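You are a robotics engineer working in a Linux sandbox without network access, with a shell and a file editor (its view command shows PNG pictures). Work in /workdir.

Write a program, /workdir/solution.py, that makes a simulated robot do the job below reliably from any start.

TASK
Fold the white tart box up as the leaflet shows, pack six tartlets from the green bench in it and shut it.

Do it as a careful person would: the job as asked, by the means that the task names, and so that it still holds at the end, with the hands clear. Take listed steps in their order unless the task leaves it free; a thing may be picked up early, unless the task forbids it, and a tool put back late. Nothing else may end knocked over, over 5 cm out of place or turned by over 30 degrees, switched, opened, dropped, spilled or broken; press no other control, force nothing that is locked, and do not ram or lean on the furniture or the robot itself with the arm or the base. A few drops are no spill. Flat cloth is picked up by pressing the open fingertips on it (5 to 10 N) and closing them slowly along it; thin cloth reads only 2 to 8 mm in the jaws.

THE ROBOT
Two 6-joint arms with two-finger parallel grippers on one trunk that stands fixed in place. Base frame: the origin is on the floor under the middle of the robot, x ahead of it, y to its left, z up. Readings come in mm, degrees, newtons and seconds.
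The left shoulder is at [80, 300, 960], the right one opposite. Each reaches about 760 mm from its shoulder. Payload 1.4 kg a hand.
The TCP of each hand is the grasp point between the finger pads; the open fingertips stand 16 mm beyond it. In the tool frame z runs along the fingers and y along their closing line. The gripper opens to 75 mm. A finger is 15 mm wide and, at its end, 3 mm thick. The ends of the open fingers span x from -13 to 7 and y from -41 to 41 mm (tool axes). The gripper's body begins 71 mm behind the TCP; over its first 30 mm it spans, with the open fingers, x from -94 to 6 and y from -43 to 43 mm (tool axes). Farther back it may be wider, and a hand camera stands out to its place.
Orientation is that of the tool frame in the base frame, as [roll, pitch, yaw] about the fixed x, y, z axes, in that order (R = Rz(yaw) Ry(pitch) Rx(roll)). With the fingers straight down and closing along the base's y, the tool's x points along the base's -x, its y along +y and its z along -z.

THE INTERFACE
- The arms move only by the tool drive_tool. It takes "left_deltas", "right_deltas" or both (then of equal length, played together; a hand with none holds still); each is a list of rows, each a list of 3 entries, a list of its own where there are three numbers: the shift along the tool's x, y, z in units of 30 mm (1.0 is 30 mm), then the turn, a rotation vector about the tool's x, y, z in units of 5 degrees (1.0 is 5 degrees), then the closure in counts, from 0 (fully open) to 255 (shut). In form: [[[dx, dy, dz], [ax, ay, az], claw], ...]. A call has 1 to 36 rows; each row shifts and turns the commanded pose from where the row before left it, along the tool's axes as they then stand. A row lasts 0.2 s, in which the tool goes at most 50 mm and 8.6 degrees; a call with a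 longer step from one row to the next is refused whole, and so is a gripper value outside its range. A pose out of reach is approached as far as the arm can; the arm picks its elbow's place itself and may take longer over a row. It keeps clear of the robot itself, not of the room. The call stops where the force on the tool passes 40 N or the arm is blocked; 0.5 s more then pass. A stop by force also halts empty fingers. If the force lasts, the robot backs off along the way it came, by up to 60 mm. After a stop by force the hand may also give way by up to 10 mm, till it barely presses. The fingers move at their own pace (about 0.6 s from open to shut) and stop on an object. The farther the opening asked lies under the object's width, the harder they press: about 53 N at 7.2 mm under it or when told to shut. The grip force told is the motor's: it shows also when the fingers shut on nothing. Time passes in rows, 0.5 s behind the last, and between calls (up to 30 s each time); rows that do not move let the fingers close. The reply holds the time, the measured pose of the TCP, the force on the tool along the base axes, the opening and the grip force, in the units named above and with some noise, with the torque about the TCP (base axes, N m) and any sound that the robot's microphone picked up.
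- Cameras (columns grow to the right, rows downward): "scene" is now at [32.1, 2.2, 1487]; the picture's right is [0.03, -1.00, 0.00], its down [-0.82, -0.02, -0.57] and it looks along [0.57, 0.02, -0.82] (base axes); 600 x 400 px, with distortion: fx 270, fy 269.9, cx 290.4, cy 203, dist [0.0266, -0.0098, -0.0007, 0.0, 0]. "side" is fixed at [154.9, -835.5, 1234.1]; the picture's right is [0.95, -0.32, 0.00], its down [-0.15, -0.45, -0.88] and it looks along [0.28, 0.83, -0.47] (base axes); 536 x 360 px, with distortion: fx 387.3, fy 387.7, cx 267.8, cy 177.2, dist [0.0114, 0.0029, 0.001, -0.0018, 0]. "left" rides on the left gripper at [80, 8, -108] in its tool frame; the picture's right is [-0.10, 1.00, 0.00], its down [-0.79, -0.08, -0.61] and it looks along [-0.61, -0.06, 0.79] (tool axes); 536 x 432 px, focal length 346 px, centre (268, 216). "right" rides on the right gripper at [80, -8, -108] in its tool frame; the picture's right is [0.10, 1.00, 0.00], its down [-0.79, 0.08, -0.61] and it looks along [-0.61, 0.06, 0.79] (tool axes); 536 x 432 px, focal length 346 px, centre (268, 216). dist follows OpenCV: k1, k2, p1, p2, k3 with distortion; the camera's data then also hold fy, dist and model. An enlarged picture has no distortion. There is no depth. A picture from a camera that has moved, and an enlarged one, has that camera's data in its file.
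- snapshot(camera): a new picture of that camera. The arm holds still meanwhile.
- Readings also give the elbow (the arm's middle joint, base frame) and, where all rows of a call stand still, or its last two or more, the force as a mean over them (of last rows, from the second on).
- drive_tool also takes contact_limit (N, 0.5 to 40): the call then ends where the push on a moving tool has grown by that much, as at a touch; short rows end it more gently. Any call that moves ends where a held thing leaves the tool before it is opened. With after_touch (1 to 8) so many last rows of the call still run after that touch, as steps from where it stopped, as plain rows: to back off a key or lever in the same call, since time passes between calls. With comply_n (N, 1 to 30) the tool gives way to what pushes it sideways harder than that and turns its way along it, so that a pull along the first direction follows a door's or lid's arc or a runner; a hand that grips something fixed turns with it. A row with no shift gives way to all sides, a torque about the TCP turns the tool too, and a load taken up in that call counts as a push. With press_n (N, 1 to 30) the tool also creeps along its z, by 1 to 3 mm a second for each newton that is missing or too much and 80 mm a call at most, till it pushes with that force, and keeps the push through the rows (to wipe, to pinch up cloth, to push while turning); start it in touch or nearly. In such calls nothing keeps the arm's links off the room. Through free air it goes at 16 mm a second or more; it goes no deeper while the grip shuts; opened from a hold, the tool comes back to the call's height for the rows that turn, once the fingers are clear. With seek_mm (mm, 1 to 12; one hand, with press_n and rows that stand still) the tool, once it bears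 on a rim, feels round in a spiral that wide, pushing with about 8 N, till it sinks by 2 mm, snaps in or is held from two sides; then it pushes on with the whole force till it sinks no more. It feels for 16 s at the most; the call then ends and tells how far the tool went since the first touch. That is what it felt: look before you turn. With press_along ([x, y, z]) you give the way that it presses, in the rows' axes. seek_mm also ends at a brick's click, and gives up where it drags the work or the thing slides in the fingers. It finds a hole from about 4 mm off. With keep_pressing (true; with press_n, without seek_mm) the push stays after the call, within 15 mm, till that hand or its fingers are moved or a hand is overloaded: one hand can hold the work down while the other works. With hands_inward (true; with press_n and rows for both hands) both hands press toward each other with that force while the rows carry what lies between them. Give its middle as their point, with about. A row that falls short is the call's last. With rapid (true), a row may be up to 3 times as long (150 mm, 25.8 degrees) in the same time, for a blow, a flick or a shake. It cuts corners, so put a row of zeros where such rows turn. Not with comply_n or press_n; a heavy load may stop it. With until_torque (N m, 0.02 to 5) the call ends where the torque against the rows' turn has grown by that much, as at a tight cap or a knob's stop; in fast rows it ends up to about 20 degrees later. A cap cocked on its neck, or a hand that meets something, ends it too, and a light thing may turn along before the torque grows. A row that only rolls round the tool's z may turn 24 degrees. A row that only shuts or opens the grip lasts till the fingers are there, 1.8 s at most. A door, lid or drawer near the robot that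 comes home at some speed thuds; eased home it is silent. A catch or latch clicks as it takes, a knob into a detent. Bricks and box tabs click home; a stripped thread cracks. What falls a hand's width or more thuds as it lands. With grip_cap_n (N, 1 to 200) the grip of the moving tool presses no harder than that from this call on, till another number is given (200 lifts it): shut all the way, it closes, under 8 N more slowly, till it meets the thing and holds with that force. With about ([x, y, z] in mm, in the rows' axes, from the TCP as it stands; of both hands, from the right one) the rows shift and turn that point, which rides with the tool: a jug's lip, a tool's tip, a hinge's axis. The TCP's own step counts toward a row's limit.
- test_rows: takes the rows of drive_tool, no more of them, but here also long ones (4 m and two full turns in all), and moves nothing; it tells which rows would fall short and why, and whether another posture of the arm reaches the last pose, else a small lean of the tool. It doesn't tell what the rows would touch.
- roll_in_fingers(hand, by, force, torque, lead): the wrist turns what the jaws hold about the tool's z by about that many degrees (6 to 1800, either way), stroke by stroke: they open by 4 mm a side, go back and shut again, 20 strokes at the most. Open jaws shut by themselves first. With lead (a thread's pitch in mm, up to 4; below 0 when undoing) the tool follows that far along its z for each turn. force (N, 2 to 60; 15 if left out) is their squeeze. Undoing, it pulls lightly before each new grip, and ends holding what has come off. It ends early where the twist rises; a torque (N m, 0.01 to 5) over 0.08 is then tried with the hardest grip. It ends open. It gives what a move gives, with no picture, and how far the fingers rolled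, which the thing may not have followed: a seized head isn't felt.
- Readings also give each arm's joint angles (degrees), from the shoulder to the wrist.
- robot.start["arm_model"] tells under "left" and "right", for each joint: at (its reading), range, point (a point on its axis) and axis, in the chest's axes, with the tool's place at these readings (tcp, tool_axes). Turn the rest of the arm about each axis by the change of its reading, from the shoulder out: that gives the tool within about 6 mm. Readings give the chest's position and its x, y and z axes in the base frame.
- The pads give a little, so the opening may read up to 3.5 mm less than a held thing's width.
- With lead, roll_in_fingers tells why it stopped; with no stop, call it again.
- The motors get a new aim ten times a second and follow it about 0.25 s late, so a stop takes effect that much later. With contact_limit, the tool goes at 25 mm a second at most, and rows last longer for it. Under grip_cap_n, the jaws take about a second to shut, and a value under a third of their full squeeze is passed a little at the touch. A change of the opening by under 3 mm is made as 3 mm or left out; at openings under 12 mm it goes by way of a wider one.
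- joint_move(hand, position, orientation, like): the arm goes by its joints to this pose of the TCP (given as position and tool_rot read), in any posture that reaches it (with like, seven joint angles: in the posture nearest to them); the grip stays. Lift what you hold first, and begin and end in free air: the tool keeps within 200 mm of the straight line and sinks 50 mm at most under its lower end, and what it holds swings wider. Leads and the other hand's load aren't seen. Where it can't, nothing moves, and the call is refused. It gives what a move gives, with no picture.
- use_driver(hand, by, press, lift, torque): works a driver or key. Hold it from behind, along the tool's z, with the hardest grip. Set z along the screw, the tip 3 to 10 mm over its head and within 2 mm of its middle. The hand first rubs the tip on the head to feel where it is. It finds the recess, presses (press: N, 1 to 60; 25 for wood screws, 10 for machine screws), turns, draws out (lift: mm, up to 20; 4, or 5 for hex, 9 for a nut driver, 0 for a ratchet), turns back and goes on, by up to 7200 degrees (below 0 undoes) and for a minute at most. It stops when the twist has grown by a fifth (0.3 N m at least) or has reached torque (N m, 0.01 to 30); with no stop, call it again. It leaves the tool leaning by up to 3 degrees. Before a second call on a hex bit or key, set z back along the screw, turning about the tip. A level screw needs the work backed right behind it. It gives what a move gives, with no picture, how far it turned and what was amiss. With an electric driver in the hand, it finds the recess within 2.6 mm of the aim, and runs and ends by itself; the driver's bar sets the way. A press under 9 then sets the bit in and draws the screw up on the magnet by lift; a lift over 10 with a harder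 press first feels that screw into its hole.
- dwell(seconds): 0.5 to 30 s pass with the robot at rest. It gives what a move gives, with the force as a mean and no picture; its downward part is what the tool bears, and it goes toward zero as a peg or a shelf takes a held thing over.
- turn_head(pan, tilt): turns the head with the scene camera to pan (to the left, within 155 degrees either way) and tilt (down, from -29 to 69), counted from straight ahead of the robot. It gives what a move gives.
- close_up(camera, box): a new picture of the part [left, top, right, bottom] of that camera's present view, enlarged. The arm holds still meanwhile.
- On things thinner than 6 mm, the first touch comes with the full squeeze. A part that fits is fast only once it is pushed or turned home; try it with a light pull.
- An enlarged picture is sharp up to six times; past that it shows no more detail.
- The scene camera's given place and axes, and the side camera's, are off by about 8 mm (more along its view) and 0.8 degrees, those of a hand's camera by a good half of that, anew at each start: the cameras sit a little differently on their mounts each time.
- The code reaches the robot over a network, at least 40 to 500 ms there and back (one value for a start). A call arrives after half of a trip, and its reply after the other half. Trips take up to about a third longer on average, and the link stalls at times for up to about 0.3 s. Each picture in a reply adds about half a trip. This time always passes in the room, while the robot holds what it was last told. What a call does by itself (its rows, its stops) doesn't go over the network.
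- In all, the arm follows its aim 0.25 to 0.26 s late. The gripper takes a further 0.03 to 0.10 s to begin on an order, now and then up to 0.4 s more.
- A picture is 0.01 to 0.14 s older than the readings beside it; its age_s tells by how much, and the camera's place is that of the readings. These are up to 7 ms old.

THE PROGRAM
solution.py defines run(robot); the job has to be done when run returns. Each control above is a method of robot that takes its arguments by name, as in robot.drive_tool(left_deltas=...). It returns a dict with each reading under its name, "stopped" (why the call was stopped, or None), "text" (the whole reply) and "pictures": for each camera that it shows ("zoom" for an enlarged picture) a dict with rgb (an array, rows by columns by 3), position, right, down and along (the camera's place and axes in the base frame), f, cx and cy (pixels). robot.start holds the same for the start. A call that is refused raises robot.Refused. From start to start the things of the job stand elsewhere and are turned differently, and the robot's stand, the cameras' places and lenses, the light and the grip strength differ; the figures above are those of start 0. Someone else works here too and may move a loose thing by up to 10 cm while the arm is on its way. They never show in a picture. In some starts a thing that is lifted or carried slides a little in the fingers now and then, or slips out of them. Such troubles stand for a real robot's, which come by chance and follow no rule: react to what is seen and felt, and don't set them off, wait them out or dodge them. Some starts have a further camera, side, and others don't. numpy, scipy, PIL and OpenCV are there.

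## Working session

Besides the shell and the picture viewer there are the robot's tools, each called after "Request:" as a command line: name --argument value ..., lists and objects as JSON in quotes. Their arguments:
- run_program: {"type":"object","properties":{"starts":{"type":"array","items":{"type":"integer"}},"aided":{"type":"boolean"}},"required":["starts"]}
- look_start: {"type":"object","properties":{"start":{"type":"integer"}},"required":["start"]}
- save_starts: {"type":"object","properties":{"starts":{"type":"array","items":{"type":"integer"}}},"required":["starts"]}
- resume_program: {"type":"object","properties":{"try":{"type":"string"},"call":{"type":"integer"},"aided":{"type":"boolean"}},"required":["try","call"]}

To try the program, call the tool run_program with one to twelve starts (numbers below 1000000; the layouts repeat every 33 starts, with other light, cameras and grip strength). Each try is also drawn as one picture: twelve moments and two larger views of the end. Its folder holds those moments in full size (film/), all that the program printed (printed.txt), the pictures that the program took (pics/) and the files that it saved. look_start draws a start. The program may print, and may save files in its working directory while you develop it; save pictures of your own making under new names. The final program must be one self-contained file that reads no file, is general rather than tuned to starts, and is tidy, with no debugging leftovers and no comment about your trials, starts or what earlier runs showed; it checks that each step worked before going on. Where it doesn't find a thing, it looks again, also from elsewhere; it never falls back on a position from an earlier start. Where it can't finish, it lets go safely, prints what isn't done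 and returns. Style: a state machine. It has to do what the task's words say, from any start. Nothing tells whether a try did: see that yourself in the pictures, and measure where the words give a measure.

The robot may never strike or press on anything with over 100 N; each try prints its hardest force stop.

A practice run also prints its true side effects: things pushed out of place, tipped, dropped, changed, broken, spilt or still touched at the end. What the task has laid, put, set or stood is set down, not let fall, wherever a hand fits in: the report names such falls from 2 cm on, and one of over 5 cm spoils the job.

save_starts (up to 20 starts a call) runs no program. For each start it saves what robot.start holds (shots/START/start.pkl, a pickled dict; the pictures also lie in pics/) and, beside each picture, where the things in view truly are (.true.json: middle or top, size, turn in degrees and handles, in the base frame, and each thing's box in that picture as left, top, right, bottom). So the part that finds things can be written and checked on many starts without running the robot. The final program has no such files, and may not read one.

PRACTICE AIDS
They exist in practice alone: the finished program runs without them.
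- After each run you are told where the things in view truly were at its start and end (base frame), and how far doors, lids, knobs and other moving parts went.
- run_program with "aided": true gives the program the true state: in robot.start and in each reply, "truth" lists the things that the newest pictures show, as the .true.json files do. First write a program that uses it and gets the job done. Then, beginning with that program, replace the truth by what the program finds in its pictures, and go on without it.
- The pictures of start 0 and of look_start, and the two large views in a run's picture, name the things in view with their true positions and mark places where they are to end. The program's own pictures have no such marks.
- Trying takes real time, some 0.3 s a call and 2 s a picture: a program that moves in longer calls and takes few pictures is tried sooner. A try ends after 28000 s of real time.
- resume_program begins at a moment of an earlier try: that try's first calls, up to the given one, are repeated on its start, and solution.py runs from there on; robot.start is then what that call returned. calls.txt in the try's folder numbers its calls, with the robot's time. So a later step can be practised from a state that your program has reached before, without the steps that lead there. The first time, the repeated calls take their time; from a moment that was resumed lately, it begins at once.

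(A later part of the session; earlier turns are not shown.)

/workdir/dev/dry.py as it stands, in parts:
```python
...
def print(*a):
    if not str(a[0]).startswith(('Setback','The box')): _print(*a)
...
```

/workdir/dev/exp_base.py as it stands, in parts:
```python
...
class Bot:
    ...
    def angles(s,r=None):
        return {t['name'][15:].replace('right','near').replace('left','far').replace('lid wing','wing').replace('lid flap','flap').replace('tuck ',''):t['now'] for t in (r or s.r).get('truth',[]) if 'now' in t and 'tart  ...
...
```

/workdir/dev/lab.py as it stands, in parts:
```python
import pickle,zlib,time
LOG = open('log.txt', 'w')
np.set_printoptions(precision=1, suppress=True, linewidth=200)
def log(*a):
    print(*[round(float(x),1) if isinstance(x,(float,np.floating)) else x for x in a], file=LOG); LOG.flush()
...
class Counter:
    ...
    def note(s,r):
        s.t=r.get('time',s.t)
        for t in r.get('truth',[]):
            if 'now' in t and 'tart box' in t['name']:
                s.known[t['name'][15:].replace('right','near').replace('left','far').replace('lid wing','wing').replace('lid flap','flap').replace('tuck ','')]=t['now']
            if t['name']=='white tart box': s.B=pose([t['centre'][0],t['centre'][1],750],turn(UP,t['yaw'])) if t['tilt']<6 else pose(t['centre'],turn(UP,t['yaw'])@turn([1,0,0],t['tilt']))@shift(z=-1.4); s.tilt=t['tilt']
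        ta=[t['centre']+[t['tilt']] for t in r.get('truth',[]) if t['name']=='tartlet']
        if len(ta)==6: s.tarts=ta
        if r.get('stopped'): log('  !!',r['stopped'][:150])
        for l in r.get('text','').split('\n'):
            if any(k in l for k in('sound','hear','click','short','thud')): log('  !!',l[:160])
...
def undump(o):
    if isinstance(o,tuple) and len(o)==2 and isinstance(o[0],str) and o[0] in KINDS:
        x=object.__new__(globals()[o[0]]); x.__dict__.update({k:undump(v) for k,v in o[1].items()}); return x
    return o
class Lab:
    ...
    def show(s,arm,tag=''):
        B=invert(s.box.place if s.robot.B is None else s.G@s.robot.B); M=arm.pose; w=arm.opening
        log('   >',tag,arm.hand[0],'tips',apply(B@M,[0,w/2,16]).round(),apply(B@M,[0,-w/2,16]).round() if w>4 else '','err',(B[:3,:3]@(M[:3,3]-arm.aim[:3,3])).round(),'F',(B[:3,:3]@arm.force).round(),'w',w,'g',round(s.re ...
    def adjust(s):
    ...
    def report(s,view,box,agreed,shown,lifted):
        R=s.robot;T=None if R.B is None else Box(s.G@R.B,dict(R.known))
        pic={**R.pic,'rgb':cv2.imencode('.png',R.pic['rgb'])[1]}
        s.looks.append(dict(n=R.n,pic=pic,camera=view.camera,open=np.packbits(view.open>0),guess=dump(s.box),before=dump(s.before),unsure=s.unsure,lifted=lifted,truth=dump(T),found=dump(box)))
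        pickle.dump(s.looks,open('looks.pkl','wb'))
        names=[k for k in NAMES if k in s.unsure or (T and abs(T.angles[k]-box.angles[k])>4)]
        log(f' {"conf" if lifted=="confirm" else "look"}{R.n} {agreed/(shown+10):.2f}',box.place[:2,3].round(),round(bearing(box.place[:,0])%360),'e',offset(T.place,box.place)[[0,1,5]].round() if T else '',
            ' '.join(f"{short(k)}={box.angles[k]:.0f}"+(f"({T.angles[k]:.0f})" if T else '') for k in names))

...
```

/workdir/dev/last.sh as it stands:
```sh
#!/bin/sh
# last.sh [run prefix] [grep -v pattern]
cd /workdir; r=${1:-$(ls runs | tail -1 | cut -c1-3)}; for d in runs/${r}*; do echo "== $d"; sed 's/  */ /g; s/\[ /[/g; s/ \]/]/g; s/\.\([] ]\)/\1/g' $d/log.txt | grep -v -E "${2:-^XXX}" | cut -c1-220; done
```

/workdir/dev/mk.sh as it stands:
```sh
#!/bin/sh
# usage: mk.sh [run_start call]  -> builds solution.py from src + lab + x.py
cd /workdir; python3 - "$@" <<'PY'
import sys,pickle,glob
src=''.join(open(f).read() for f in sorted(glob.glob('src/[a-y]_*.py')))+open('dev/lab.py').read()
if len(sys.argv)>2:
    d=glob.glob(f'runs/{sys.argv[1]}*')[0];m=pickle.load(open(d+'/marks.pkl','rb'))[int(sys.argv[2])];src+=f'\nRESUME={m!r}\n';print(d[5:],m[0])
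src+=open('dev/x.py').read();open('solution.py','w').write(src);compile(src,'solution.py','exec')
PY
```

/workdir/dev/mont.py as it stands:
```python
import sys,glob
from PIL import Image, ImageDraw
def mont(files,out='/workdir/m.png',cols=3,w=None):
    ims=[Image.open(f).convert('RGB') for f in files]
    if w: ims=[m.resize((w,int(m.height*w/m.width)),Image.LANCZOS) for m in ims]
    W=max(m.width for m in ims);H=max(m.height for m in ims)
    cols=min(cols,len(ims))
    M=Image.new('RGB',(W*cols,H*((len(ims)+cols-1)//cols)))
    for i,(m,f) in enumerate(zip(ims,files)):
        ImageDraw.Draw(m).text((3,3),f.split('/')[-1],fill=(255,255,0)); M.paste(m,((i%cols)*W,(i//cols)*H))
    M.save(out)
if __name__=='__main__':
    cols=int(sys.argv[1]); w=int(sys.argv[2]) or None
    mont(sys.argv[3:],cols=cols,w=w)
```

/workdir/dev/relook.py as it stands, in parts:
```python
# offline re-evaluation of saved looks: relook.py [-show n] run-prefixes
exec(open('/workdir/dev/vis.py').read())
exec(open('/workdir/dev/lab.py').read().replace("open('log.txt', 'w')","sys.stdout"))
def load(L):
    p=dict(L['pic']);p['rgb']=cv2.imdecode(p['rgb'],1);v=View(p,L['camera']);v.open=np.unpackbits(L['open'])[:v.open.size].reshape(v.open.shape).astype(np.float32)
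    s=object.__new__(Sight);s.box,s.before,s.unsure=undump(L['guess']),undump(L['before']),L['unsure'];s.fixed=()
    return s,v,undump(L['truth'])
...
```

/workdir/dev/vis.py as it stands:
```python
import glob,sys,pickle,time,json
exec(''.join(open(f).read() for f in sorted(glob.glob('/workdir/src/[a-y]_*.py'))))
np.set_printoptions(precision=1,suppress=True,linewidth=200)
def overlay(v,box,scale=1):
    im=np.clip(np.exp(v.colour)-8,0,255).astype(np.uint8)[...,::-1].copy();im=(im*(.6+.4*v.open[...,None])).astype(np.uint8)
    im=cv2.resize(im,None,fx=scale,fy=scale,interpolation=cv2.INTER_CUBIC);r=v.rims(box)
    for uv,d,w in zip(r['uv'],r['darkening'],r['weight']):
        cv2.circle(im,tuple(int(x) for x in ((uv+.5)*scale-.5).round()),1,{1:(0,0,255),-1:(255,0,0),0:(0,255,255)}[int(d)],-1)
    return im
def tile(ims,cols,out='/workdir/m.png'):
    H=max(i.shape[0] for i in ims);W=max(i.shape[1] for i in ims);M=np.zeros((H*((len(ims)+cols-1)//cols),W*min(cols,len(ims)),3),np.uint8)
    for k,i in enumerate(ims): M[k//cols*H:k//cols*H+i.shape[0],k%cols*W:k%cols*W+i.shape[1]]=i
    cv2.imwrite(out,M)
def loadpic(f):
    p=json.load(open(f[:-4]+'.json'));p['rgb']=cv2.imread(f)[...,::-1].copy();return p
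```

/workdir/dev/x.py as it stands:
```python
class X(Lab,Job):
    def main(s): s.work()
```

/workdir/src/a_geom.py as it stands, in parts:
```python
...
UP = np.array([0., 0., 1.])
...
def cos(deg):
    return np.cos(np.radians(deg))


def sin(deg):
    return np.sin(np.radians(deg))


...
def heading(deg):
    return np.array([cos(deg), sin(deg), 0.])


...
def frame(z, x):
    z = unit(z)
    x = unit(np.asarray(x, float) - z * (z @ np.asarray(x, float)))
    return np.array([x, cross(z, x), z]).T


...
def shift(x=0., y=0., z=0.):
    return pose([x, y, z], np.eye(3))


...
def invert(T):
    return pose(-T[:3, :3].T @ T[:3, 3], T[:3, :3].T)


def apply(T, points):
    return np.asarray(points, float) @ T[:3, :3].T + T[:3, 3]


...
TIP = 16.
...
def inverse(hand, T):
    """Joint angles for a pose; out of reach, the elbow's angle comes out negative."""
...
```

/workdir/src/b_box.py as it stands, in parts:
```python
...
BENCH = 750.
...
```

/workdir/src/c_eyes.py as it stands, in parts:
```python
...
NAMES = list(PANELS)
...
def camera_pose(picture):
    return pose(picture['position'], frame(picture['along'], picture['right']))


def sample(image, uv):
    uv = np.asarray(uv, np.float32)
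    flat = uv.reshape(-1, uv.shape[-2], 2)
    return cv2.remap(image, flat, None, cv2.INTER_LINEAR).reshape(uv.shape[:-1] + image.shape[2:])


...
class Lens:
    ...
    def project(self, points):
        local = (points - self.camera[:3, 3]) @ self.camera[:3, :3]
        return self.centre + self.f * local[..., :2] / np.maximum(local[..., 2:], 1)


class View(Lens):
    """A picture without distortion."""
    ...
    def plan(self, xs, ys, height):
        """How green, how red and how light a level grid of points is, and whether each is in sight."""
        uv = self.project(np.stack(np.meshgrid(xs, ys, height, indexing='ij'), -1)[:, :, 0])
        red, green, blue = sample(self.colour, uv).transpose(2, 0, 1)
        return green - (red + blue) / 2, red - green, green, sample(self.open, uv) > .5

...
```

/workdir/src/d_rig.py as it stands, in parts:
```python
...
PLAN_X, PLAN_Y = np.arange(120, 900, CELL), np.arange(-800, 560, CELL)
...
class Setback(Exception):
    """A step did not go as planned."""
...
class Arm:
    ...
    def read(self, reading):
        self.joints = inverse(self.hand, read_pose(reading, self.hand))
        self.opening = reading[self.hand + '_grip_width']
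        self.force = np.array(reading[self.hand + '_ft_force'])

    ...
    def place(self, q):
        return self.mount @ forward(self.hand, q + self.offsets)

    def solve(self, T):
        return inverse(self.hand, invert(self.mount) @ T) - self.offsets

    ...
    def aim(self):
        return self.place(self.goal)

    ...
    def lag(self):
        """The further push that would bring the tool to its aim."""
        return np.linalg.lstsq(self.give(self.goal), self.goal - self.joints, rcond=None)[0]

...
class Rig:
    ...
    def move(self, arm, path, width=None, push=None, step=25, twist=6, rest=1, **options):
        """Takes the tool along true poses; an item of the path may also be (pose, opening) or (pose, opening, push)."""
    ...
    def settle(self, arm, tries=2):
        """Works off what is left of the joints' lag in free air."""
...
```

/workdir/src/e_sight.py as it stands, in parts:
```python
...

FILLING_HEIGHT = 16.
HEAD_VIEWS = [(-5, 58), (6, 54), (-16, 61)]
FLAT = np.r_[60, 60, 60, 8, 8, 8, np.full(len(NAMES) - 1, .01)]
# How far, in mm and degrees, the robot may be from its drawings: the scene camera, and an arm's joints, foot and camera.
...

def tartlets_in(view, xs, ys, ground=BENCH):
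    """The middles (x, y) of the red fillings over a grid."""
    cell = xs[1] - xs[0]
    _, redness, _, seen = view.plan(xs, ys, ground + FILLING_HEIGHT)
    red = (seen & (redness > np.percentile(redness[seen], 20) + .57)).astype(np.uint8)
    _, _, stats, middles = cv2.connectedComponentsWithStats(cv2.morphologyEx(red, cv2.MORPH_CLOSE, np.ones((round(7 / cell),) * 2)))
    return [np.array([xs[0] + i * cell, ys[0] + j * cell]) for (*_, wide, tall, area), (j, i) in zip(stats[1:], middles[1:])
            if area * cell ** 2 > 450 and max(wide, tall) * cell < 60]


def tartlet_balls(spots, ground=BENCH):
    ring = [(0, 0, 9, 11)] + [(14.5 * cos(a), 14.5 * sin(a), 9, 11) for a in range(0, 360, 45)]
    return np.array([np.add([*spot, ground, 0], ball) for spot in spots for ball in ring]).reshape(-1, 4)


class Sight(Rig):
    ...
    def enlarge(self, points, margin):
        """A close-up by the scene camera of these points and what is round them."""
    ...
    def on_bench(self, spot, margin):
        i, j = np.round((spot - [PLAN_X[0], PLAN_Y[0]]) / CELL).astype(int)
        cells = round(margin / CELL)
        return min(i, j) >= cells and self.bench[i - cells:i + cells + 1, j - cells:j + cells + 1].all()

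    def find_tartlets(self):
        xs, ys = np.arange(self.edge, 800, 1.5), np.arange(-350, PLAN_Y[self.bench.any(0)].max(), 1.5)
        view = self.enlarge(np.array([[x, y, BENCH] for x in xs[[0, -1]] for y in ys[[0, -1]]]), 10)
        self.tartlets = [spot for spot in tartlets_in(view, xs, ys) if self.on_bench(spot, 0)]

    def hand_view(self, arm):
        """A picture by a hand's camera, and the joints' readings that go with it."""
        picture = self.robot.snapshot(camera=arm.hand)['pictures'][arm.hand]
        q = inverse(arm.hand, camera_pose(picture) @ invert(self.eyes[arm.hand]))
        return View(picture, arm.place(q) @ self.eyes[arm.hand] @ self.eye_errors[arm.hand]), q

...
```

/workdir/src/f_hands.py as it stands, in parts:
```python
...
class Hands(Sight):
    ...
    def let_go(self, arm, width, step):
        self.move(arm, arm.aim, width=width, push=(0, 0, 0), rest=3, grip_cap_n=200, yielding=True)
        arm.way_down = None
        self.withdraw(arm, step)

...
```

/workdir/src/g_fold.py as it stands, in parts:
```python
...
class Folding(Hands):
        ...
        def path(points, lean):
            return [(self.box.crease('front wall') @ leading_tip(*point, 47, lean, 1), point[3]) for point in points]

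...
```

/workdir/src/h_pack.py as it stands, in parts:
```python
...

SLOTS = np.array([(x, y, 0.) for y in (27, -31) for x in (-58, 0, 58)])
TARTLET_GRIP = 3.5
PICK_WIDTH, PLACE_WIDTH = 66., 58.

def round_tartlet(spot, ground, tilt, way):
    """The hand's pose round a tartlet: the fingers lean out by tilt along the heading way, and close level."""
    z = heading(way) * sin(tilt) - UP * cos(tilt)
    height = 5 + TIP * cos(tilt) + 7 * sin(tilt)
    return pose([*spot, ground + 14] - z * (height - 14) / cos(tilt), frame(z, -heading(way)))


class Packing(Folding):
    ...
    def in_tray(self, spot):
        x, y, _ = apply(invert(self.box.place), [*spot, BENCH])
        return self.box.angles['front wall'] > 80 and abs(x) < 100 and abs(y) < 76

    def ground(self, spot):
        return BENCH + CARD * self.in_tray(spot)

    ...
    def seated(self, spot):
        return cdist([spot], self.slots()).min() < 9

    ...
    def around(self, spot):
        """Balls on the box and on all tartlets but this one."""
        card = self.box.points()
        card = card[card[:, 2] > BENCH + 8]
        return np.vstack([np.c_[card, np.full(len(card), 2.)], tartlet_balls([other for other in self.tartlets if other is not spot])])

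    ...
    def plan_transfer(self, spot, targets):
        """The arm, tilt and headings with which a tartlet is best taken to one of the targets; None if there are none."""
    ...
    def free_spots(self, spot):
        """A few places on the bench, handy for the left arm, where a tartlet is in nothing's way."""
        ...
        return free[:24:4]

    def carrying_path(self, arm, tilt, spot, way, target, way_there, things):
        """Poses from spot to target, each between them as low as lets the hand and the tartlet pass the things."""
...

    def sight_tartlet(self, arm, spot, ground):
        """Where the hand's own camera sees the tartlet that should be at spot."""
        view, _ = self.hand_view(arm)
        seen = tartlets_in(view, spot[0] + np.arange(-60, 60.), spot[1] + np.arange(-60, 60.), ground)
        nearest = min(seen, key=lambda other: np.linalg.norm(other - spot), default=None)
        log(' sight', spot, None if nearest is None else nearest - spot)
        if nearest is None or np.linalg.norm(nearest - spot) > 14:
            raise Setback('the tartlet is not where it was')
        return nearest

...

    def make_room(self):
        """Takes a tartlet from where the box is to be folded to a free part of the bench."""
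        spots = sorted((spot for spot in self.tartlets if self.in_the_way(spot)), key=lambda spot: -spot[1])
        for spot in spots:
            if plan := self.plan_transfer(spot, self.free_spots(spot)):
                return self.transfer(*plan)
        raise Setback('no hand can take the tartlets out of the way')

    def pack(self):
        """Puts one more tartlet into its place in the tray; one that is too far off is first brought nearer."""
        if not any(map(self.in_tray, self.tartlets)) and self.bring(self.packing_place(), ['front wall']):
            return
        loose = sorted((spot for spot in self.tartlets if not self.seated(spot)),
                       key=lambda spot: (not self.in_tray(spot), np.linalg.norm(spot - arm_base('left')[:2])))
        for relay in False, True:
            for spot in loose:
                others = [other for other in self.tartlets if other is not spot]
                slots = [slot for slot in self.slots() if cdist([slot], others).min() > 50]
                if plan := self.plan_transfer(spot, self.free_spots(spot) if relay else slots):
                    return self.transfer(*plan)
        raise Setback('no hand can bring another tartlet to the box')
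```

View /workdir/m.png

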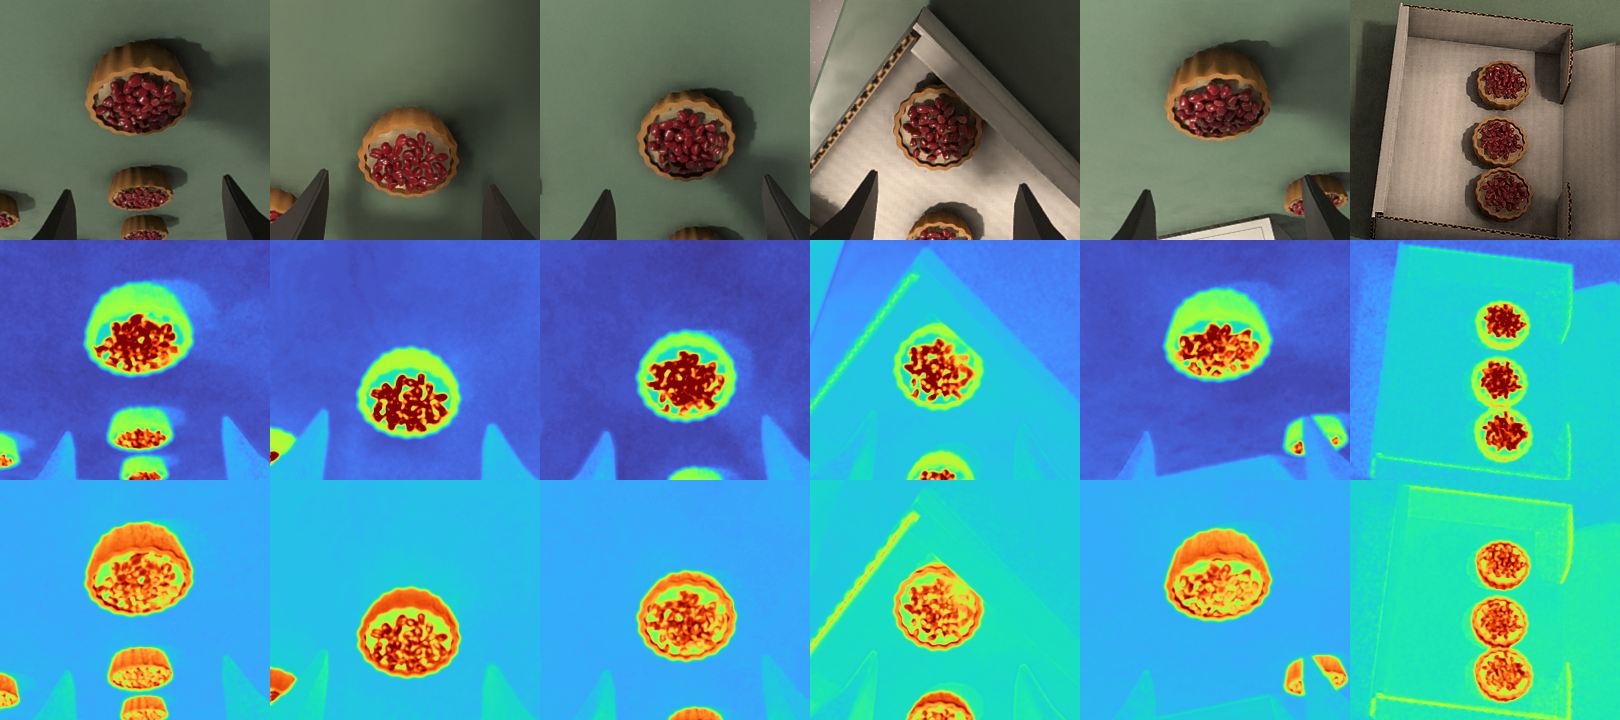

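```bash
cd /workdir; python3 - <<'E'
s=open('src/e_sight.py').read()
old=s[s.index("def tartlets_in("):s.index("def tartlet_balls(")]
new='''def tartlet_fit(view, foot, sink=.01):
    """Draws a tartlet onto the outline of its crust. Gives the middle of its foot, whose height may be off by sink."""
    crust, start = view.colour[..., 0] - view.colour[..., 2], foot
    ways, spread = np.array([heading(a)[:2] for a in range(0, 360, 10)]), np.array([20, 20, sink])
    for reach in np.array([8, 5, 3, 2]) * view.f / np.linalg.norm(foot - view.camera[:3, 3]):
        points = foot + TARTLET[(view.project(foot + TARTLET) @ ways.T).argmax(0)]
        uv, steps = view.project(points), np.arange(-reach - 2, reach + 2.1, .5)
        spots = uv[:, None] + ways[:, None] * steps[:, None]
        profile = sample(crust, spots)
        fall = np.maximum(profile[:, :-6] - profile[:, 6:], 0) * (profile[:, 6:] < np.percentile(profile, 25) + .35)
        fall *= sample(view.open, spots)[:, 3:-3] * (fall > .6 * fall.max(1)[:, None])
        miss = fall @ steps[3:-3] / (fall.sum(1) + 1e-6)
        slopes = ((view.project(points + np.eye(3)[:, None]) - uv) * ways).sum(2).T
        step = np.zeros(3)
        for softness in reach, reach / 2, reach / 3:
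            weights = np.clip(fall.max(1) - .1, 0, .3) / (1 + ((miss - slopes @ step) / softness) ** 2)
            step = np.linalg.solve(slopes.T * weights @ slopes + np.diag(spread ** -2.), slopes.T * weights @ miss + (start - foot) / spread ** 2)
        foot = foot + step
    return foot


def tartlets_in(view, xs, ys, ground=BENCH):
    """The middles (x, y) of the tartlets over a grid, found by their red fruit."""
    cell = xs[1] - xs[0]
    _, redness, _, seen = view.plan(xs, ys, ground + FILLING_HEIGHT)
    red = (seen & (redness > np.percentile(redness[seen], 20) + .57)).astype(np.float32)
    i, j = np.indices((2 * round(34 / cell) + 1,) * 2) - round(34 / cell)
    inner, outer = np.hypot(i, j) * cell < 19, (np.hypot(i, j) * cell > 28) & (np.hypot(i, j) * cell < 34)
    score = cv2.filter2D(red, -1, inner / inner.sum() - outer / outer.sum(), borderType=cv2.BORDER_CONSTANT)
    spots = []
    while score.max() > .25:
        i, j = np.unravel_index(score.argmax(), score.shape)
        spots.append(tartlet_fit(view, np.array([xs[i], ys[j], ground]))[:2])
        cv2.circle(score, (int(j), int(i)), round(34 / cell), 0, -1)
    return spots


'''
s=s.replace(old,new)
s=s.replace("FILLING_HEIGHT = 16.\n","FILLING_HEIGHT = 16.\nTARTLET = np.array([(r * cos(a), r * sin(a), z) for r, z in ((19.5, 0), (24, 18.5)) for a in range(0, 360, 6)])\n")
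open('src/e_sight.py','w').write(s)
E
cat > dev/t.py <<'E'
exec(open('/workdir/dev/vis.py').read())
import zlib
exec(open('/workdir/dev/lab.py').read().replace("open('log.txt', 'w')","sys.stdout"))
P='/workdir/runs/088_start6/pics/'
d=pickle.loads(zlib.decompress(pickle.load(open(P+'../marks.pkl','rb'))[441][1]));S=object.__new__(Job);tr=d.pop('_truth');S.__dict__.update({k:undump(v) for k,v in d.items()})
true=apply(S.G,np.array(tr[2])[:,:3]);print(true, S.tartlets)
fs=sorted(glob.glob(P+'*_left.png')+glob.glob(P+'*_right.png'));fs=[f for f in fs if int(f.split('/')[-1][:3])>480]
ims=[]
for f in fs:
    p=loadpic(f);arm=S.left if 'left' in f else S.right
    q=inverse(arm.hand,camera_pose(p)@invert(S.eyes[arm.hand]));v=View(p,arm.place(q)@S.eyes[arm.hand]@S.eye_errors[arm.hand])
    c=arm.place(q)[:2,3]
    sp=tartlets_in(v,c[0]+np.arange(-60,60.),c[1]+np.arange(-60,60.));sp=min(sp,key=lambda s:np.linalg.norm(s-c))
    ft=tartlet_fit(v,np.r_[sp,750],5);t=true[np.argmin(np.linalg.norm(true[:,:2]-sp,axis=1))]
    print(f[-13:],sp,'flat',sp-t[:2],'free',ft[:2]-t[:2],ft[2]-750)
    im=cv2.resize(p['rgb'][...,::-1],None,fx=2,fy=2,interpolation=cv2.INTER_CUBIC)
    for uv in v.project(ft+TARTLET): cv2.circle(im,tuple(int(x) for x in ((uv+.5)*2-.5).round()),1,(255,255,0),-1)
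    u=(v.project(ft+[0,0,10])*2).astype(int);ims.append(im[max(u[1]-130,0):u[1]+130,u[0]-130:u[0]+130])
for n in 496,515,567,602:
    p=loadpic(P+f'{n}_zoom.png');v=View(p,camera_pose(p)@S.eye_errors['scene'])
    sp=np.array(tartlets_in(v,np.arange(300,800,1.5),np.arange(-350,450,1.5)))
    print(n,[(s-true[np.argmin(np.linalg.norm(true[:,:2]-s,axis=1)),:2]) if s[1]>0 else s.round() for s in sp])
tile(ims,4)
E
python3 dev/t.py
```

```text
[[453.9 271.7 760. ]
 [551.8 262.7 760. ]
 [605.8 163.1 760. ]
 [349.  284.8 760. ]
 [464.6 145.6 760. ]
 [363.5 138.6 760. ]] [array([351.4, 284.1]), array([366.1, 139.1]), array([456.9, 270.9]), array([465.9, 145.5]), array([554.1, 261.4]), array([607.1, 162.3])]
/500_left.png [348.7 285.2] flat [-0.3  0.4] free [4.6 0. ] -5.568798919260075
519_right.png [367.5 146.1] flat [4.  7.5] free [3.6 6.6] 1.1186586316410967
/536_left.png [453.8 274.6] flat [-0.1  3. ] free [2.2 2.7] -3.963993137463831
554_right.png [349.5 -98. ] flat [ -14.  -236.6] free [ -13.4 -238.3] -3.792216518994337
/572_left.png [465.8 148.3] flat [1.2 2.7] free [6.  0.6] -5.733568238182897
/589_left.png [554.6 266.1] flat [2.8 3.4] free [3.7 3.3] -1.3757378600671473
606_right.png [349.5 -98.7] flat [ -14.  -237.3] free [ -13.4 -238.7] -3.1883724647468625
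/623_left.png [611.4 165.2] flat [5.6 2.1] free [7.2 1.7] -1.6032037098490264
496 [array([-1.8, -0.5]), array([-1.1, -1.5]), array([ 0.5, -2.1]), array([-0.6, -0.7]), array([ 0.2, -0.3]), array([ 0.6, -2.2])]
515 [array([-1. , -1.5]), array([-1.7, -0.6]), array([ 0.2, -0.3]), array([-0.7, -0.7]), array([ 0.5, -2.2]), array([ 393., -171.])]
567 [array([-1.7, -0.5]), array([-1. , -1.5]), array([-0.7, -0.9]), array([ 452., -181.]), array([ 394., -169.]), array([ 346., -163.])]
602 [array([-1.8, -0.5]), array([ 450., -185.]), array([ 345., -167.]), array([350., -96.]), array([ 401., -174.]), array([ 392., -210.])]
```

View /workdir/m.png

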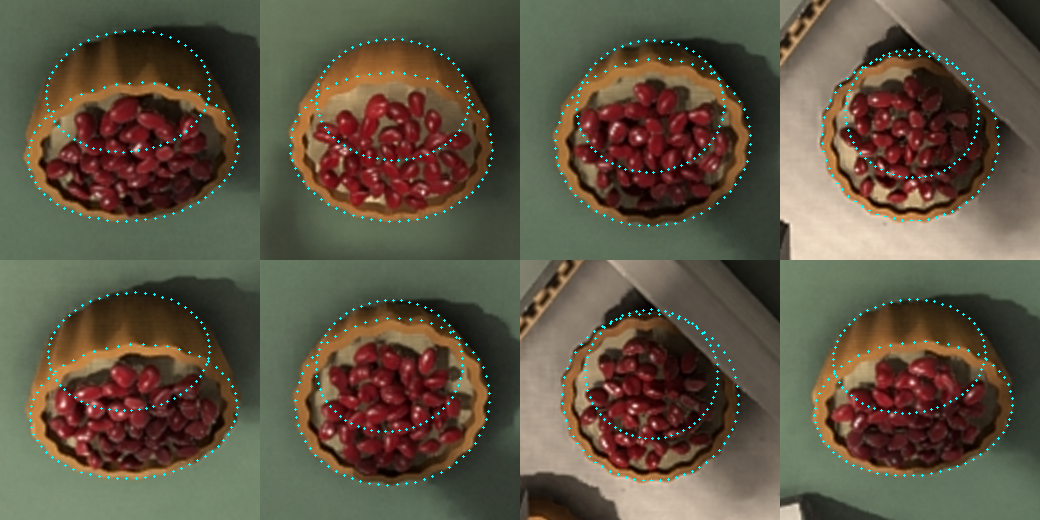

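```bash
cd /workdir; cat > dev/t2.py <<'E'
src=open('/workdir/dev/t.py').read();exec(src[:src.index('ims=[]')])
V=[]
for f in fs:
    p=loadpic(f);arm=S.left if 'left' in f else S.right
    q=inverse(arm.hand,camera_pose(p)@invert(S.eyes[arm.hand]));v=View(p,arm.place(q)@S.eyes[arm.hand]@S.eye_errors[arm.hand])
    c=arm.place(q)[:2,3];sp=tartlets_in(v,c[0]+np.arange(-60,60.),c[1]+np.arange(-60,60.));sp=min(sp,key=lambda s:np.linalg.norm(s-c));V.append((v,np.r_[sp,750+2.75*(sp[1]<0)]))
def resid(v,foot):
    crust=v.colour[...,0]-v.colour[...,2];ways=np.array([heading(a)[:2] for a in range(0,360,10)])
    uv=v.project(foot+TARTLET[(v.project(foot+TARTLET)@ways.T).argmax(0)]);steps=np.arange(-6,6.1,.5);pr=sample(crust,uv[:,None]+ways[:,None]*steps[:,None])
    fall=np.maximum(pr[:,:-6]-pr[:,6:],0);fall*=fall>.6*fall.max(1)[:,None];return fall@steps[3:-3]/(fall.sum(1)+1e-6)
for rb in 18,19,20:
  for h in 15,16.5,18:
    TARTLET=np.array([(r*cos(a),r*sin(a),z) for r,z in((rb,0),(23.5,h)) for a in range(0,360,6)])
    F=[tartlet_fit(v,f,30) for v,f in V]
    print(rb,h,'rms',round(np.sqrt(np.mean([resid(v,f)**2 for (v,_),f in zip(V,F) if f[1]>0])),3),'z',np.array([a[2]-b[2] for a,(_,b) in zip(F,V)]))
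TARTLET=np.array([(r*cos(a),r*sin(a),z) for r,z in((19,0),(23.5,16.5)) for a in range(0,360,6)])
p=loadpic(P+'549_zoom.png');v=View(p,camera_pose(p)@S.eye_errors['scene'])
for s in tartlets_in(v,np.arange(300,500,1.5),np.arange(-250,-50,1.5),752.75): print(s,resid(v,np.r_[s,752.75]).mean()/v.f*800)
E
python3 dev/t2.py | tail -13
```

```text
 [363.5 138.6 760. ]] [array([351.4, 284.1]), array([366.1, 139.1]), array([456.9, 270.9]), array([465.9, 145.5]), array([554.1, 261.4]), array([607.1, 162.3])]
18 15 rms 1.006 z [ 3.  10.9  5.   0.4  2.9  7.7  0.8  7.6]
18 16.5 rms 0.802 z [ 0.7  8.3  2.9 -1.1  0.7  5.6 -0.8  5.1]
18 18 rms 0.88 z [-1.8  5.8  0.7 -2.7 -1.9  3.2 -2.1  2.6]
19 15 rms 0.761 z [2.3 9.7 4.  0.7 2.3 6.7 0.8 6.7]
19 16.5 rms 0.804 z [-0.2  7.2  1.7 -1.1 -0.2  4.4 -0.7  4.1]
19 18 rms 1.009 z [-2.9  4.4 -0.6 -2.8 -3.1  2.1 -2.4  1.4]
20 15 rms 0.781 z [1.3 8.4 2.8 0.  1.3 5.5 0.6 5.5]
20 16.5 rms 0.956 z [-1.3  5.6  0.3 -2.1 -1.5  3.1 -1.4  2.8]
20 18 rms 1.222 z [-4.1  2.8 -2.3 -4.2 -4.4  0.5 -3.6 -0.2]
[ 451.  -182.7] 0.039479910726658365
[ 393.7 -170.2] 0.17679711971147272
[351.3 -96.5] 0.2846923538628386
```

```bash
cd /workdir; python3 - <<'E'
s=open('src/e_sight.py').read()
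s=s.replace("((19.5, 0), (24, 18.5))","((19.2, 0), (23.7, 16))").replace("FILLING_HEIGHT = 16.","FILLING_HEIGHT = 15.")
s=s.replace("""        xs, ys = np.arange(self.edge, 800, 1.5), np.arange(-350, PLAN_Y[self.bench.any(0)].max(), 1.5)
        view = self.enlarge(np.array([[x, y, BENCH] for x in xs[[0, -1]] for y in ys[[0, -1]]]), 10)
        self.tartlets = [spot for spot in tartlets_in(view, xs, ys) if self.on_bench(spot, 0)]
""","""        xs, ys = np.arange(self.edge - 20, 800, 1.5), np.arange(-350, PLAN_Y[self.bench.any(0)].max(), 1.5)
        view = self.enlarge(np.array([[x, y, BENCH] for x in xs[[0, -1]] for y in ys[[0, -1]]]), 10)
        self.tartlets = [spot for spot in tartlets_in(view, xs, ys, BENCH + 1) if self.on_bench(spot, 0)]
""")
open('src/e_sight.py','w').write(s)
s=open('src/h_pack.py').read()
s=s.replace("for y in (27, -31) for x in (-58, 0, 58)","for y in (31, -28) for x in (-59, 0, 59)")
s=s.replace("TARTLET_GRIP = 3.5","TARTLET_GRIP = 2.").replace("66., 58.","68., 56.")
old=s[s.index("    def sight_tartlet("):s.index("    def make_room(")]
new='''    def sight_tartlet(self, arm, spot):
        """The foot of the tartlet that should be at spot, as the hand's own camera sees it."""
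        (view, _), ground = self.hand_view(arm), self.ground(spot)
        seen = tartlets_in(view, spot[0] + np.arange(-70, 70.), spot[1] + np.arange(-70, 70.), ground)
        nearest = min(seen, key=lambda other: np.linalg.norm(other - spot), default=None)
        if nearest is None or np.linalg.norm(nearest - spot) > 18:
            raise Setback('the tartlet is not where it was')
        return tartlet_fit(view, np.r_[nearest, ground], 2)

    def sight_load(self, arm, foot):
        """The foot of the tartlet between the jaws, which should be at foot."""
        view, _ = self.hand_view(arm)
        for side in 1, -1:
            finger = [(x, side * (arm.opening / 2 + y), z) for x, y, z in ((7, -2, TIP + 2), (-13, -2, TIP + 2), (7, 8, TIP), (-60, -2, -45), (7, 30, -45))]
            cv2.fillConvexPoly(view.open, cv2.convexHull(view.project(apply(arm.pose, finger)).astype(np.int32)), 0)
        return tartlet_fit(view, foot, 2)

    def lower(self, arm, T):
        """Lets the hand down to T, with a stop just above it to work off the joints' lag."""
        self.move(arm, [shift(z=18) @ T, shift(z=5) @ T], step=7)
        self.settle(arm, 3)
        self.move(arm, T, step=3)

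    def transfer(self, arm, tilt, spot, way, target, way_there):
        """Picks a tartlet up with a light grip, carries it low and sets it down."""
        log('transfer', arm.hand, tilt, spot, way, target, way_there)
        things, hover = self.around(spot), shift(z=62 if self.in_tray(spot) else 42) @ round_tartlet(spot, self.ground(spot), tilt, way)
        self.reach(arm, hover, PLACE_WIDTH if self.in_tray(spot) else PICK_WIDTH)
        self.settle(arm)
        foot = self.sight_tartlet(arm, spot)
        log(' sight', foot - np.r_[spot, self.ground(spot)])
        _, *path, goal = self.carrying_path(arm, tilt, foot[:2], way, target, way_there, things)
        self.lower(arm, round_tartlet(foot[:2], foot[2], tilt, way))
        self.move(arm, arm.aim, width=0, rest=11, grip_cap_n=TARTLET_GRIP)
        self.show(arm, 'picked')
        if not 36 < arm.opening < 54:
            raise Setback('the jaws did not close on the tartlet')
        load = apply(invert(arm.pose), foot) * [1, 0, 1]
        arm.way_down = path[-1:] + [goal]
        self.move(arm, path, step=16, twist=5)
        self.settle(arm)
        if arm.opening < 36:
            raise Setback('the tartlet slipped out')
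        seen = apply(invert(arm.pose), self.sight_load(arm, apply(arm.pose, load)))
        log(' load', load, seen - load)
        self.lower(arm, shift(*np.r_[target, self.ground(target) + 1] - apply(goal, load)) @ goal)
        self.show(arm, 'set')
        self.let_go(arm, PLACE_WIDTH, 62 * UP)
        self.show(arm, 'left')

    def vacancies(self, spot):
        """Where a tartlet can go in the tray: at each empty slot, or a little beside it if a neighbour stands close."""
        others = np.array([other for other in self.tartlets if other is not spot] + [(0, 0)])
        empty = [slot for slot in self.slots() if cdist([slot], others).min() > 44]
        steps = [np.array([x, y]) for x in (0, -3, 3, -6, 6) for y in (0, -3, 3, -6, 6)]
        places = [max((slot + step for step in steps),
                      key=lambda place: min(cdist([place], others).min(), 57) - np.linalg.norm(place - slot) / 3) for slot in empty]
        return [place for place in places if cdist([place], others).min() > 51]

'''
s=s.replace(old,new)
s=s.replace("""                others = [other for other in self.tartlets if other is not spot]
                slots = [slot for slot in self.slots() if cdist([slot], others).min() > 50]
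                if plan := self.plan_transfer(spot, self.free_spots(spot) if relay else slots):
""","""                if plan := self.plan_transfer(spot, self.free_spots(spot) if relay else self.vacancies(spot)):
""")
s=s.replace("return cdist([spot], self.slots()).min() < 9","return cdist([spot], self.slots()).min() < 12")
open('src/h_pack.py','w').write(s)
s=open('dev/lab.py').read()
s=s.replace("        if len(ta)==6: s.tarts=ta\n","        if ta: s.tarts=ta\n")
s=s.replace("        log('   >',tag,","""        if tag in('picked','set','left'):
            t=np.array(s.robot.tarts);p=apply(s.G,t[:,:3]);i=np.linalg.norm(p-M[:3,3],axis=1).argmin();H=frame(UP,-M[:3,0])
            return log('   >',tag,'tart-tcp',H.T@(p[i]-M[:3,3]),'in box',apply(B,p[i]).round(),'tilt',t[i,3],'err',H.T@(M[:3,3]-arm.aim[:3,3]),'w',w,'g',s.reading[arm.hand+'_gripper_force'])
        log('   >',tag,""")
s=s.replace("names=[k for k in NAMES if k in s.unsure or (T and abs(T.angles[k]-box.angles[k])>4)]","names=[k for k in NAMES if k in s.unsure or (T and abs(T.angles[k]-box.angles[k])>(4,8)[k in('wall top','inner wall')])]")
open('dev/lab.py','w').write(s)
E
dev/mk.sh 088_start6 441
```

```text
088_start6 441
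```

Request:
resume_program --try "088_start6" --call 441 --aided true

```text
start 6: the program ran to its end; ended at 1322 s after 186 calls; force stops 0; side effects: none; picture: runs/089_start6/film.png
truly, at the start (base frame, mm): white tart box middle [472.0, -89.0, 751.0], turned -171.0 degrees; tartlet middle [462.0, 275.0, 760.0], turned 12.0 degrees; white tart box inside top [472.0, -91.0, 753.0], turned -171.0 degrees; tartlet middle [560.0, 267.0, 760.0], turned 112.0 degrees; tartlet middle [615.0, 168.0, 760.0], turned 75.0 degrees; tartlet middle [357.0, 287.0, 760.0], turned -39.0 degrees; tartlet middle [474.0, 149.0, 760.0], turned -3.0 degrees; tartlet middle [373.0, 141.0, 760.0], turned -82.0 degrees; white tart box right front ear middle [328.0, -6.0, 751.0], turned to -0.0 degrees (shut 90.0, open 0.0); white tart box right side middle [345.0, -110.0, 751.0], turned to 0.0 degrees (shut 90.0, open 0.0); white tart box right back ear middle [362.0, -212.0, 751.0], turned to 0.0 degrees (shut 90.0, open 0.0); white tart box front wall middle [455.0, 13.0, 751.0], turned to -0.0 degrees (shut 90.0, open 0.0); white tart box wall top middle [451.0, 41.0, 751.0], turned to -0.0 degrees (shut 90.0, open 0.0); white tart box inner wall middle [447.0, 68.0, 751.0], turned to -0.0 degrees (shut 90.0, open 0.0); white tart box back wall middle [489.0, -192.0, 751.0], turned to -0.0 degrees (shut 90.0, open 0.0); white tart box right lid wing middle [388.0, -311.0, 751.0], turned to 0.0 degrees (shut 90.0, open 0.0)
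truly, at the end (base frame, mm): white tart box middle [420.0, -136.0, 751.0], turned 171.0 degrees; tartlet middle [414.0, -162.0, 763.0], turned -58.0 degrees; white tart box inside top [420.0, -138.0, 753.0], turned 171.0 degrees; tartlet middle [357.0, -156.0, 763.0], turned -110.0 degrees; tartlet middle [367.0, -96.0, 763.0], turned -47.0 degrees; tartlet middle [477.0, -175.0, 763.0], turned -94.0 degrees; tartlet middle [428.0, -101.0, 763.0], turned 39.0 degrees; tartlet middle [484.0, -123.0, 763.0], turned 23.0 degrees; forked post middle [370.0, -680.0, 793.0], turned -90.0 degrees; forked post middle [370.0, -750.0, 793.0], turned -90.0 degrees; apple ring middle [473.0, -656.0, 760.0], turned -90.0 degrees; white tart box right back ear middle [332.0, -199.0, 776.0], turned to 89.4 degrees (shut 90.0, open 0.0); white tart box back wall middle [407.0, -215.0, 776.0], turned to 87.6 degrees (shut 90.0, open 0.0); white tart box left back ear middle [483.0, -223.0, 776.0], turned to 89.5 degrees (shut 90.0, open 0.0); small blue board middle [517.0, -700.0, 753.0], turned -90.0 degrees; apple ring middle [562.0, -656.0, 760.0], turned -90.0 degrees
truly, parts that move: white tart box right front ear turns from 90 (shut) to 0 (open) degrees: -0 at the start, -0 to 95 on the way, 89.6 at the end; white tart box right side turns from 90 (shut) to 0 (open) degrees: 0 at the start, 0 to 90.4 on the way, 89.9 at the end; white tart box right back ear turns from 90 (shut) to 0 (open) degrees: 0 at the start, -1.1 to 154.1 on the way, 89.4 at the end; white tart box front wall turns from 90 (shut) to 0 (open) degrees: -0 at the start, -0.2 to 90.9 on the way, 89.6 at the end; white tart box wall top turns from 90 (shut) to 0 (open) degrees: -0 at the start, -0.1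 to 82.5 on the way, 77.2 at the end; white tart box inner wall turns from 90 (shut) to 0 (open) degrees: -0 at the start, -0 to 110.5 on the way, 101.8 at the end; white tart box back wall turns from 90 (shut) to 0 (open) degrees: -0 at the start, -1 to 90.6 on the way, 87.6 at the end; white tart box right lid wing turns from 90 (shut) to 0 (open) degrees: 0 at the start, -0.3 to 154.7 on the way, 91.5 at the end
The box is folded, packed and shut.
```

```bash
cd /workdir; dev/last.sh
```

```text
== runs/089_start6
transfer left 31 [351.4 284.1] -3.1 [396.3 -182.6] -25.1
 sight [-2.9 0.7 0.2]
 > picked tart-tcp [7.2 -0.9 -11.7] in box [147 -416 10] tilt 0.0 err [-1.7 0.8 -0.8] w 43.4 g 2.4
 load [5.2 -0 21.9] [-2.1 1.7 4.2]
 > set tart-tcp [6.3 3.9 -12.6] in box [-1 26 13] tilt 0.0 err [-1.3 -0.4 0.4] w 43.4 g 2.2
 > left tart-tcp [-0.2 8 -82.5] in box [-1 26 13] tilt 0.0 err [5.2 -4.6 8.3] w 56.3 g 0.0
 look465 0.38 [403 -152] 168 e [1 0 0] 
transfer right 16 [363.6 138.5] 55.3 [338.6 -170] 25.0
 sight [4.6 2.9 5.3]
 > picked tart-tcp [0.9 -1.3 -7.2] in box [100 -276 10] tilt 0.0 err [-2.9 2.8 -10.4] w 41.4 g 3.5
 load [-2 -0 12.9] [0.4 0.4 3.1]
 > set tart-tcp [6.7 0.2 -3.6] in box [58 30 13] tilt 0.0 err [-1.1 0.7 1.1] w 41.7 g 4.8
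 > left tart-tcp [-0.8 -1.9 -64.7] in box [59 29 13] tilt 0.0 err [6.9 1.4 0.2] w 55.7 g 0.0
 look489 0.38 [404 -153] 168 e [1 1 -1] 
transfer left 8 [454.5 269.9] -4.4 [352.1 -113.4] -64.8
 sight [0.2 4.5 1.8]
 > picked tart-tcp [2.8 2.1 -11.2] in box [35 -429 10] tilt 0.0 err [-1.4 -2.9 -2.4] w 43.1 g 2.9
 load [0.2 0 19.6] [-0.7 2.5 3.4]
 > set tart-tcp [0.8 0.6 -10.7] in box [57 -33 13] tilt 0.0 err [-0.7 1.5 0.6] w 43.1 g 3.1
 > left tart-tcp [-4 -0.8 -66.3] in box [57 -33 13] tilt 0.0 err [4.2 2.9 -5.8] w 56.0 g 0.1
 look513 0.38 [404 -153] 168 e [1 0 -1] 
transfer right 31 [464.2 144.9] 47.7 [454.8 -196.1] -45.3
 sight [2.2 4.9 6.9]
 > picked tart-tcp [4.3 -2.8 -11.5] in box [-0 -307 10] tilt 0.0 err [-2.9 1.9 -7.7] w 41.4 g 4.3
 load [0.6 -0 16.6] [2.5 2.8 2.6]
 > set tart-tcp [8.8 1.7 -8.8] in box [-63 30 12] tilt 0.0 err [0.9 1 2.5] w 41.4 g 3.8
 > left tart-tcp [7 -1.1 -67.7] in box [-63 30 13] tilt 0.0 err [2.7 4 0.5] w 56.3 g 0.0
 look537 0.38 [404 -153] 168 e [1 1 -1] 
transfer left 24 [551.3 261.3] -4.5 [412.8 -122.9] -80.2
 sight [2.1 4.5 2.7]
 > picked tart-tcp [4.6 -0.1 -10.9] in box [-62 -442 10] tilt 0.0 err [-2.5 0.8 -4.2] w 42.6 g 2.7
 load [1.6 -0 19.2] [3.6 0.8 0]
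 > set tart-tcp [2.5 0.7 -10.1] in box [-3 -37 13] tilt 0.0 err [-0.9 1.2 1.1] w 42.6 g 3.1
 > left tart-tcp [-5.1 -2.7 -77.1] in box [-3 -36 13] tilt 0.0 err [5.9 5.8 6.1] w 55.7 g 0.1
 look561 0.38 [406 -151] 168 e [1 1 0] 
transfer left 31 [604.4 162.6] -14.2 [469.2 -136.3] -66.8
 sight [4.4 3.3 2.9]
 > picked tart-tcp [6.7 -0.1 -9] in box [-128 -354 10] tilt 0.0 err [-3.7 -0.2 -6.2] w 42.6 g 3.4
 load [0.6 0 18.4] [4.1 -0.6 -0.9]
 > set tart-tcp [5 -0.1 -9.4] in box [-62 -25 13] tilt 1.0 err [1.2 0.7 2.6] w 42.6 g 3.2
 > left tart-tcp [-2.4 0.1 -76.3] in box [-61 -23 13] tilt 0.0 err [7.9 4.1 7.5] w 56.6 g 0.0
 look585 0.39 [409 -144] 170 e [1 0 -0] 
@586 packing the six tartlets t=1261/224
pushing the lid over (0, -12, -1) 8.8
backing the front wall (0, 0, 1) 10.0
 conf588 0.39 [408 -144] 170 e [1 0 -0] 
 > over r tips [-5 43 70] [-5 83 30] err [-4 1 -0] F [-2 3 5] w 56.6 g 0 box[421 -137] y171 t0 bw=91 l=59
 look605 0.34 [410 -140] 170 e [1 0 -0] bw=90(91) l=60(59)
@605 lid t=1288/252
flap at -9.2 112.1
tucking the flap in (0, 0, 1) 10.0
 > tucked l tips [-1 -59 67] err [-0 1 -3] F [-0 -2 4] w 0.0 g 46 box[421 -138] y171 t0 bw=85 l=72
 > down r tips [-4 41 58] [-3 81 18] err [-3 1 3] F [0 4 11] w 56.8 g 3 box[421 -138] y171 t0 bw=86 l=80
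 > pressed l tips [-2 -52 46] err [0 -4 -8] F [3 -2 6] w 0.0 g 46 box[420 -136] y171 t0 bw=88 l=95
 look626 0.31 [409 -139] 170 e [2 -0 -0] bw=87(88) l=98(95)
@627 shutting the box t=1321/292
```

```bash
cd /workdir; ls runs/089_start6/film | tail -4; f=$(ls runs/089_start6/pics/*zoom.png | tail -6); python3 dev/mont.py 3 430 $f
```

```text
08_1022s.png
09_1136s.png
10_1199s.png
11_1322s.png
```

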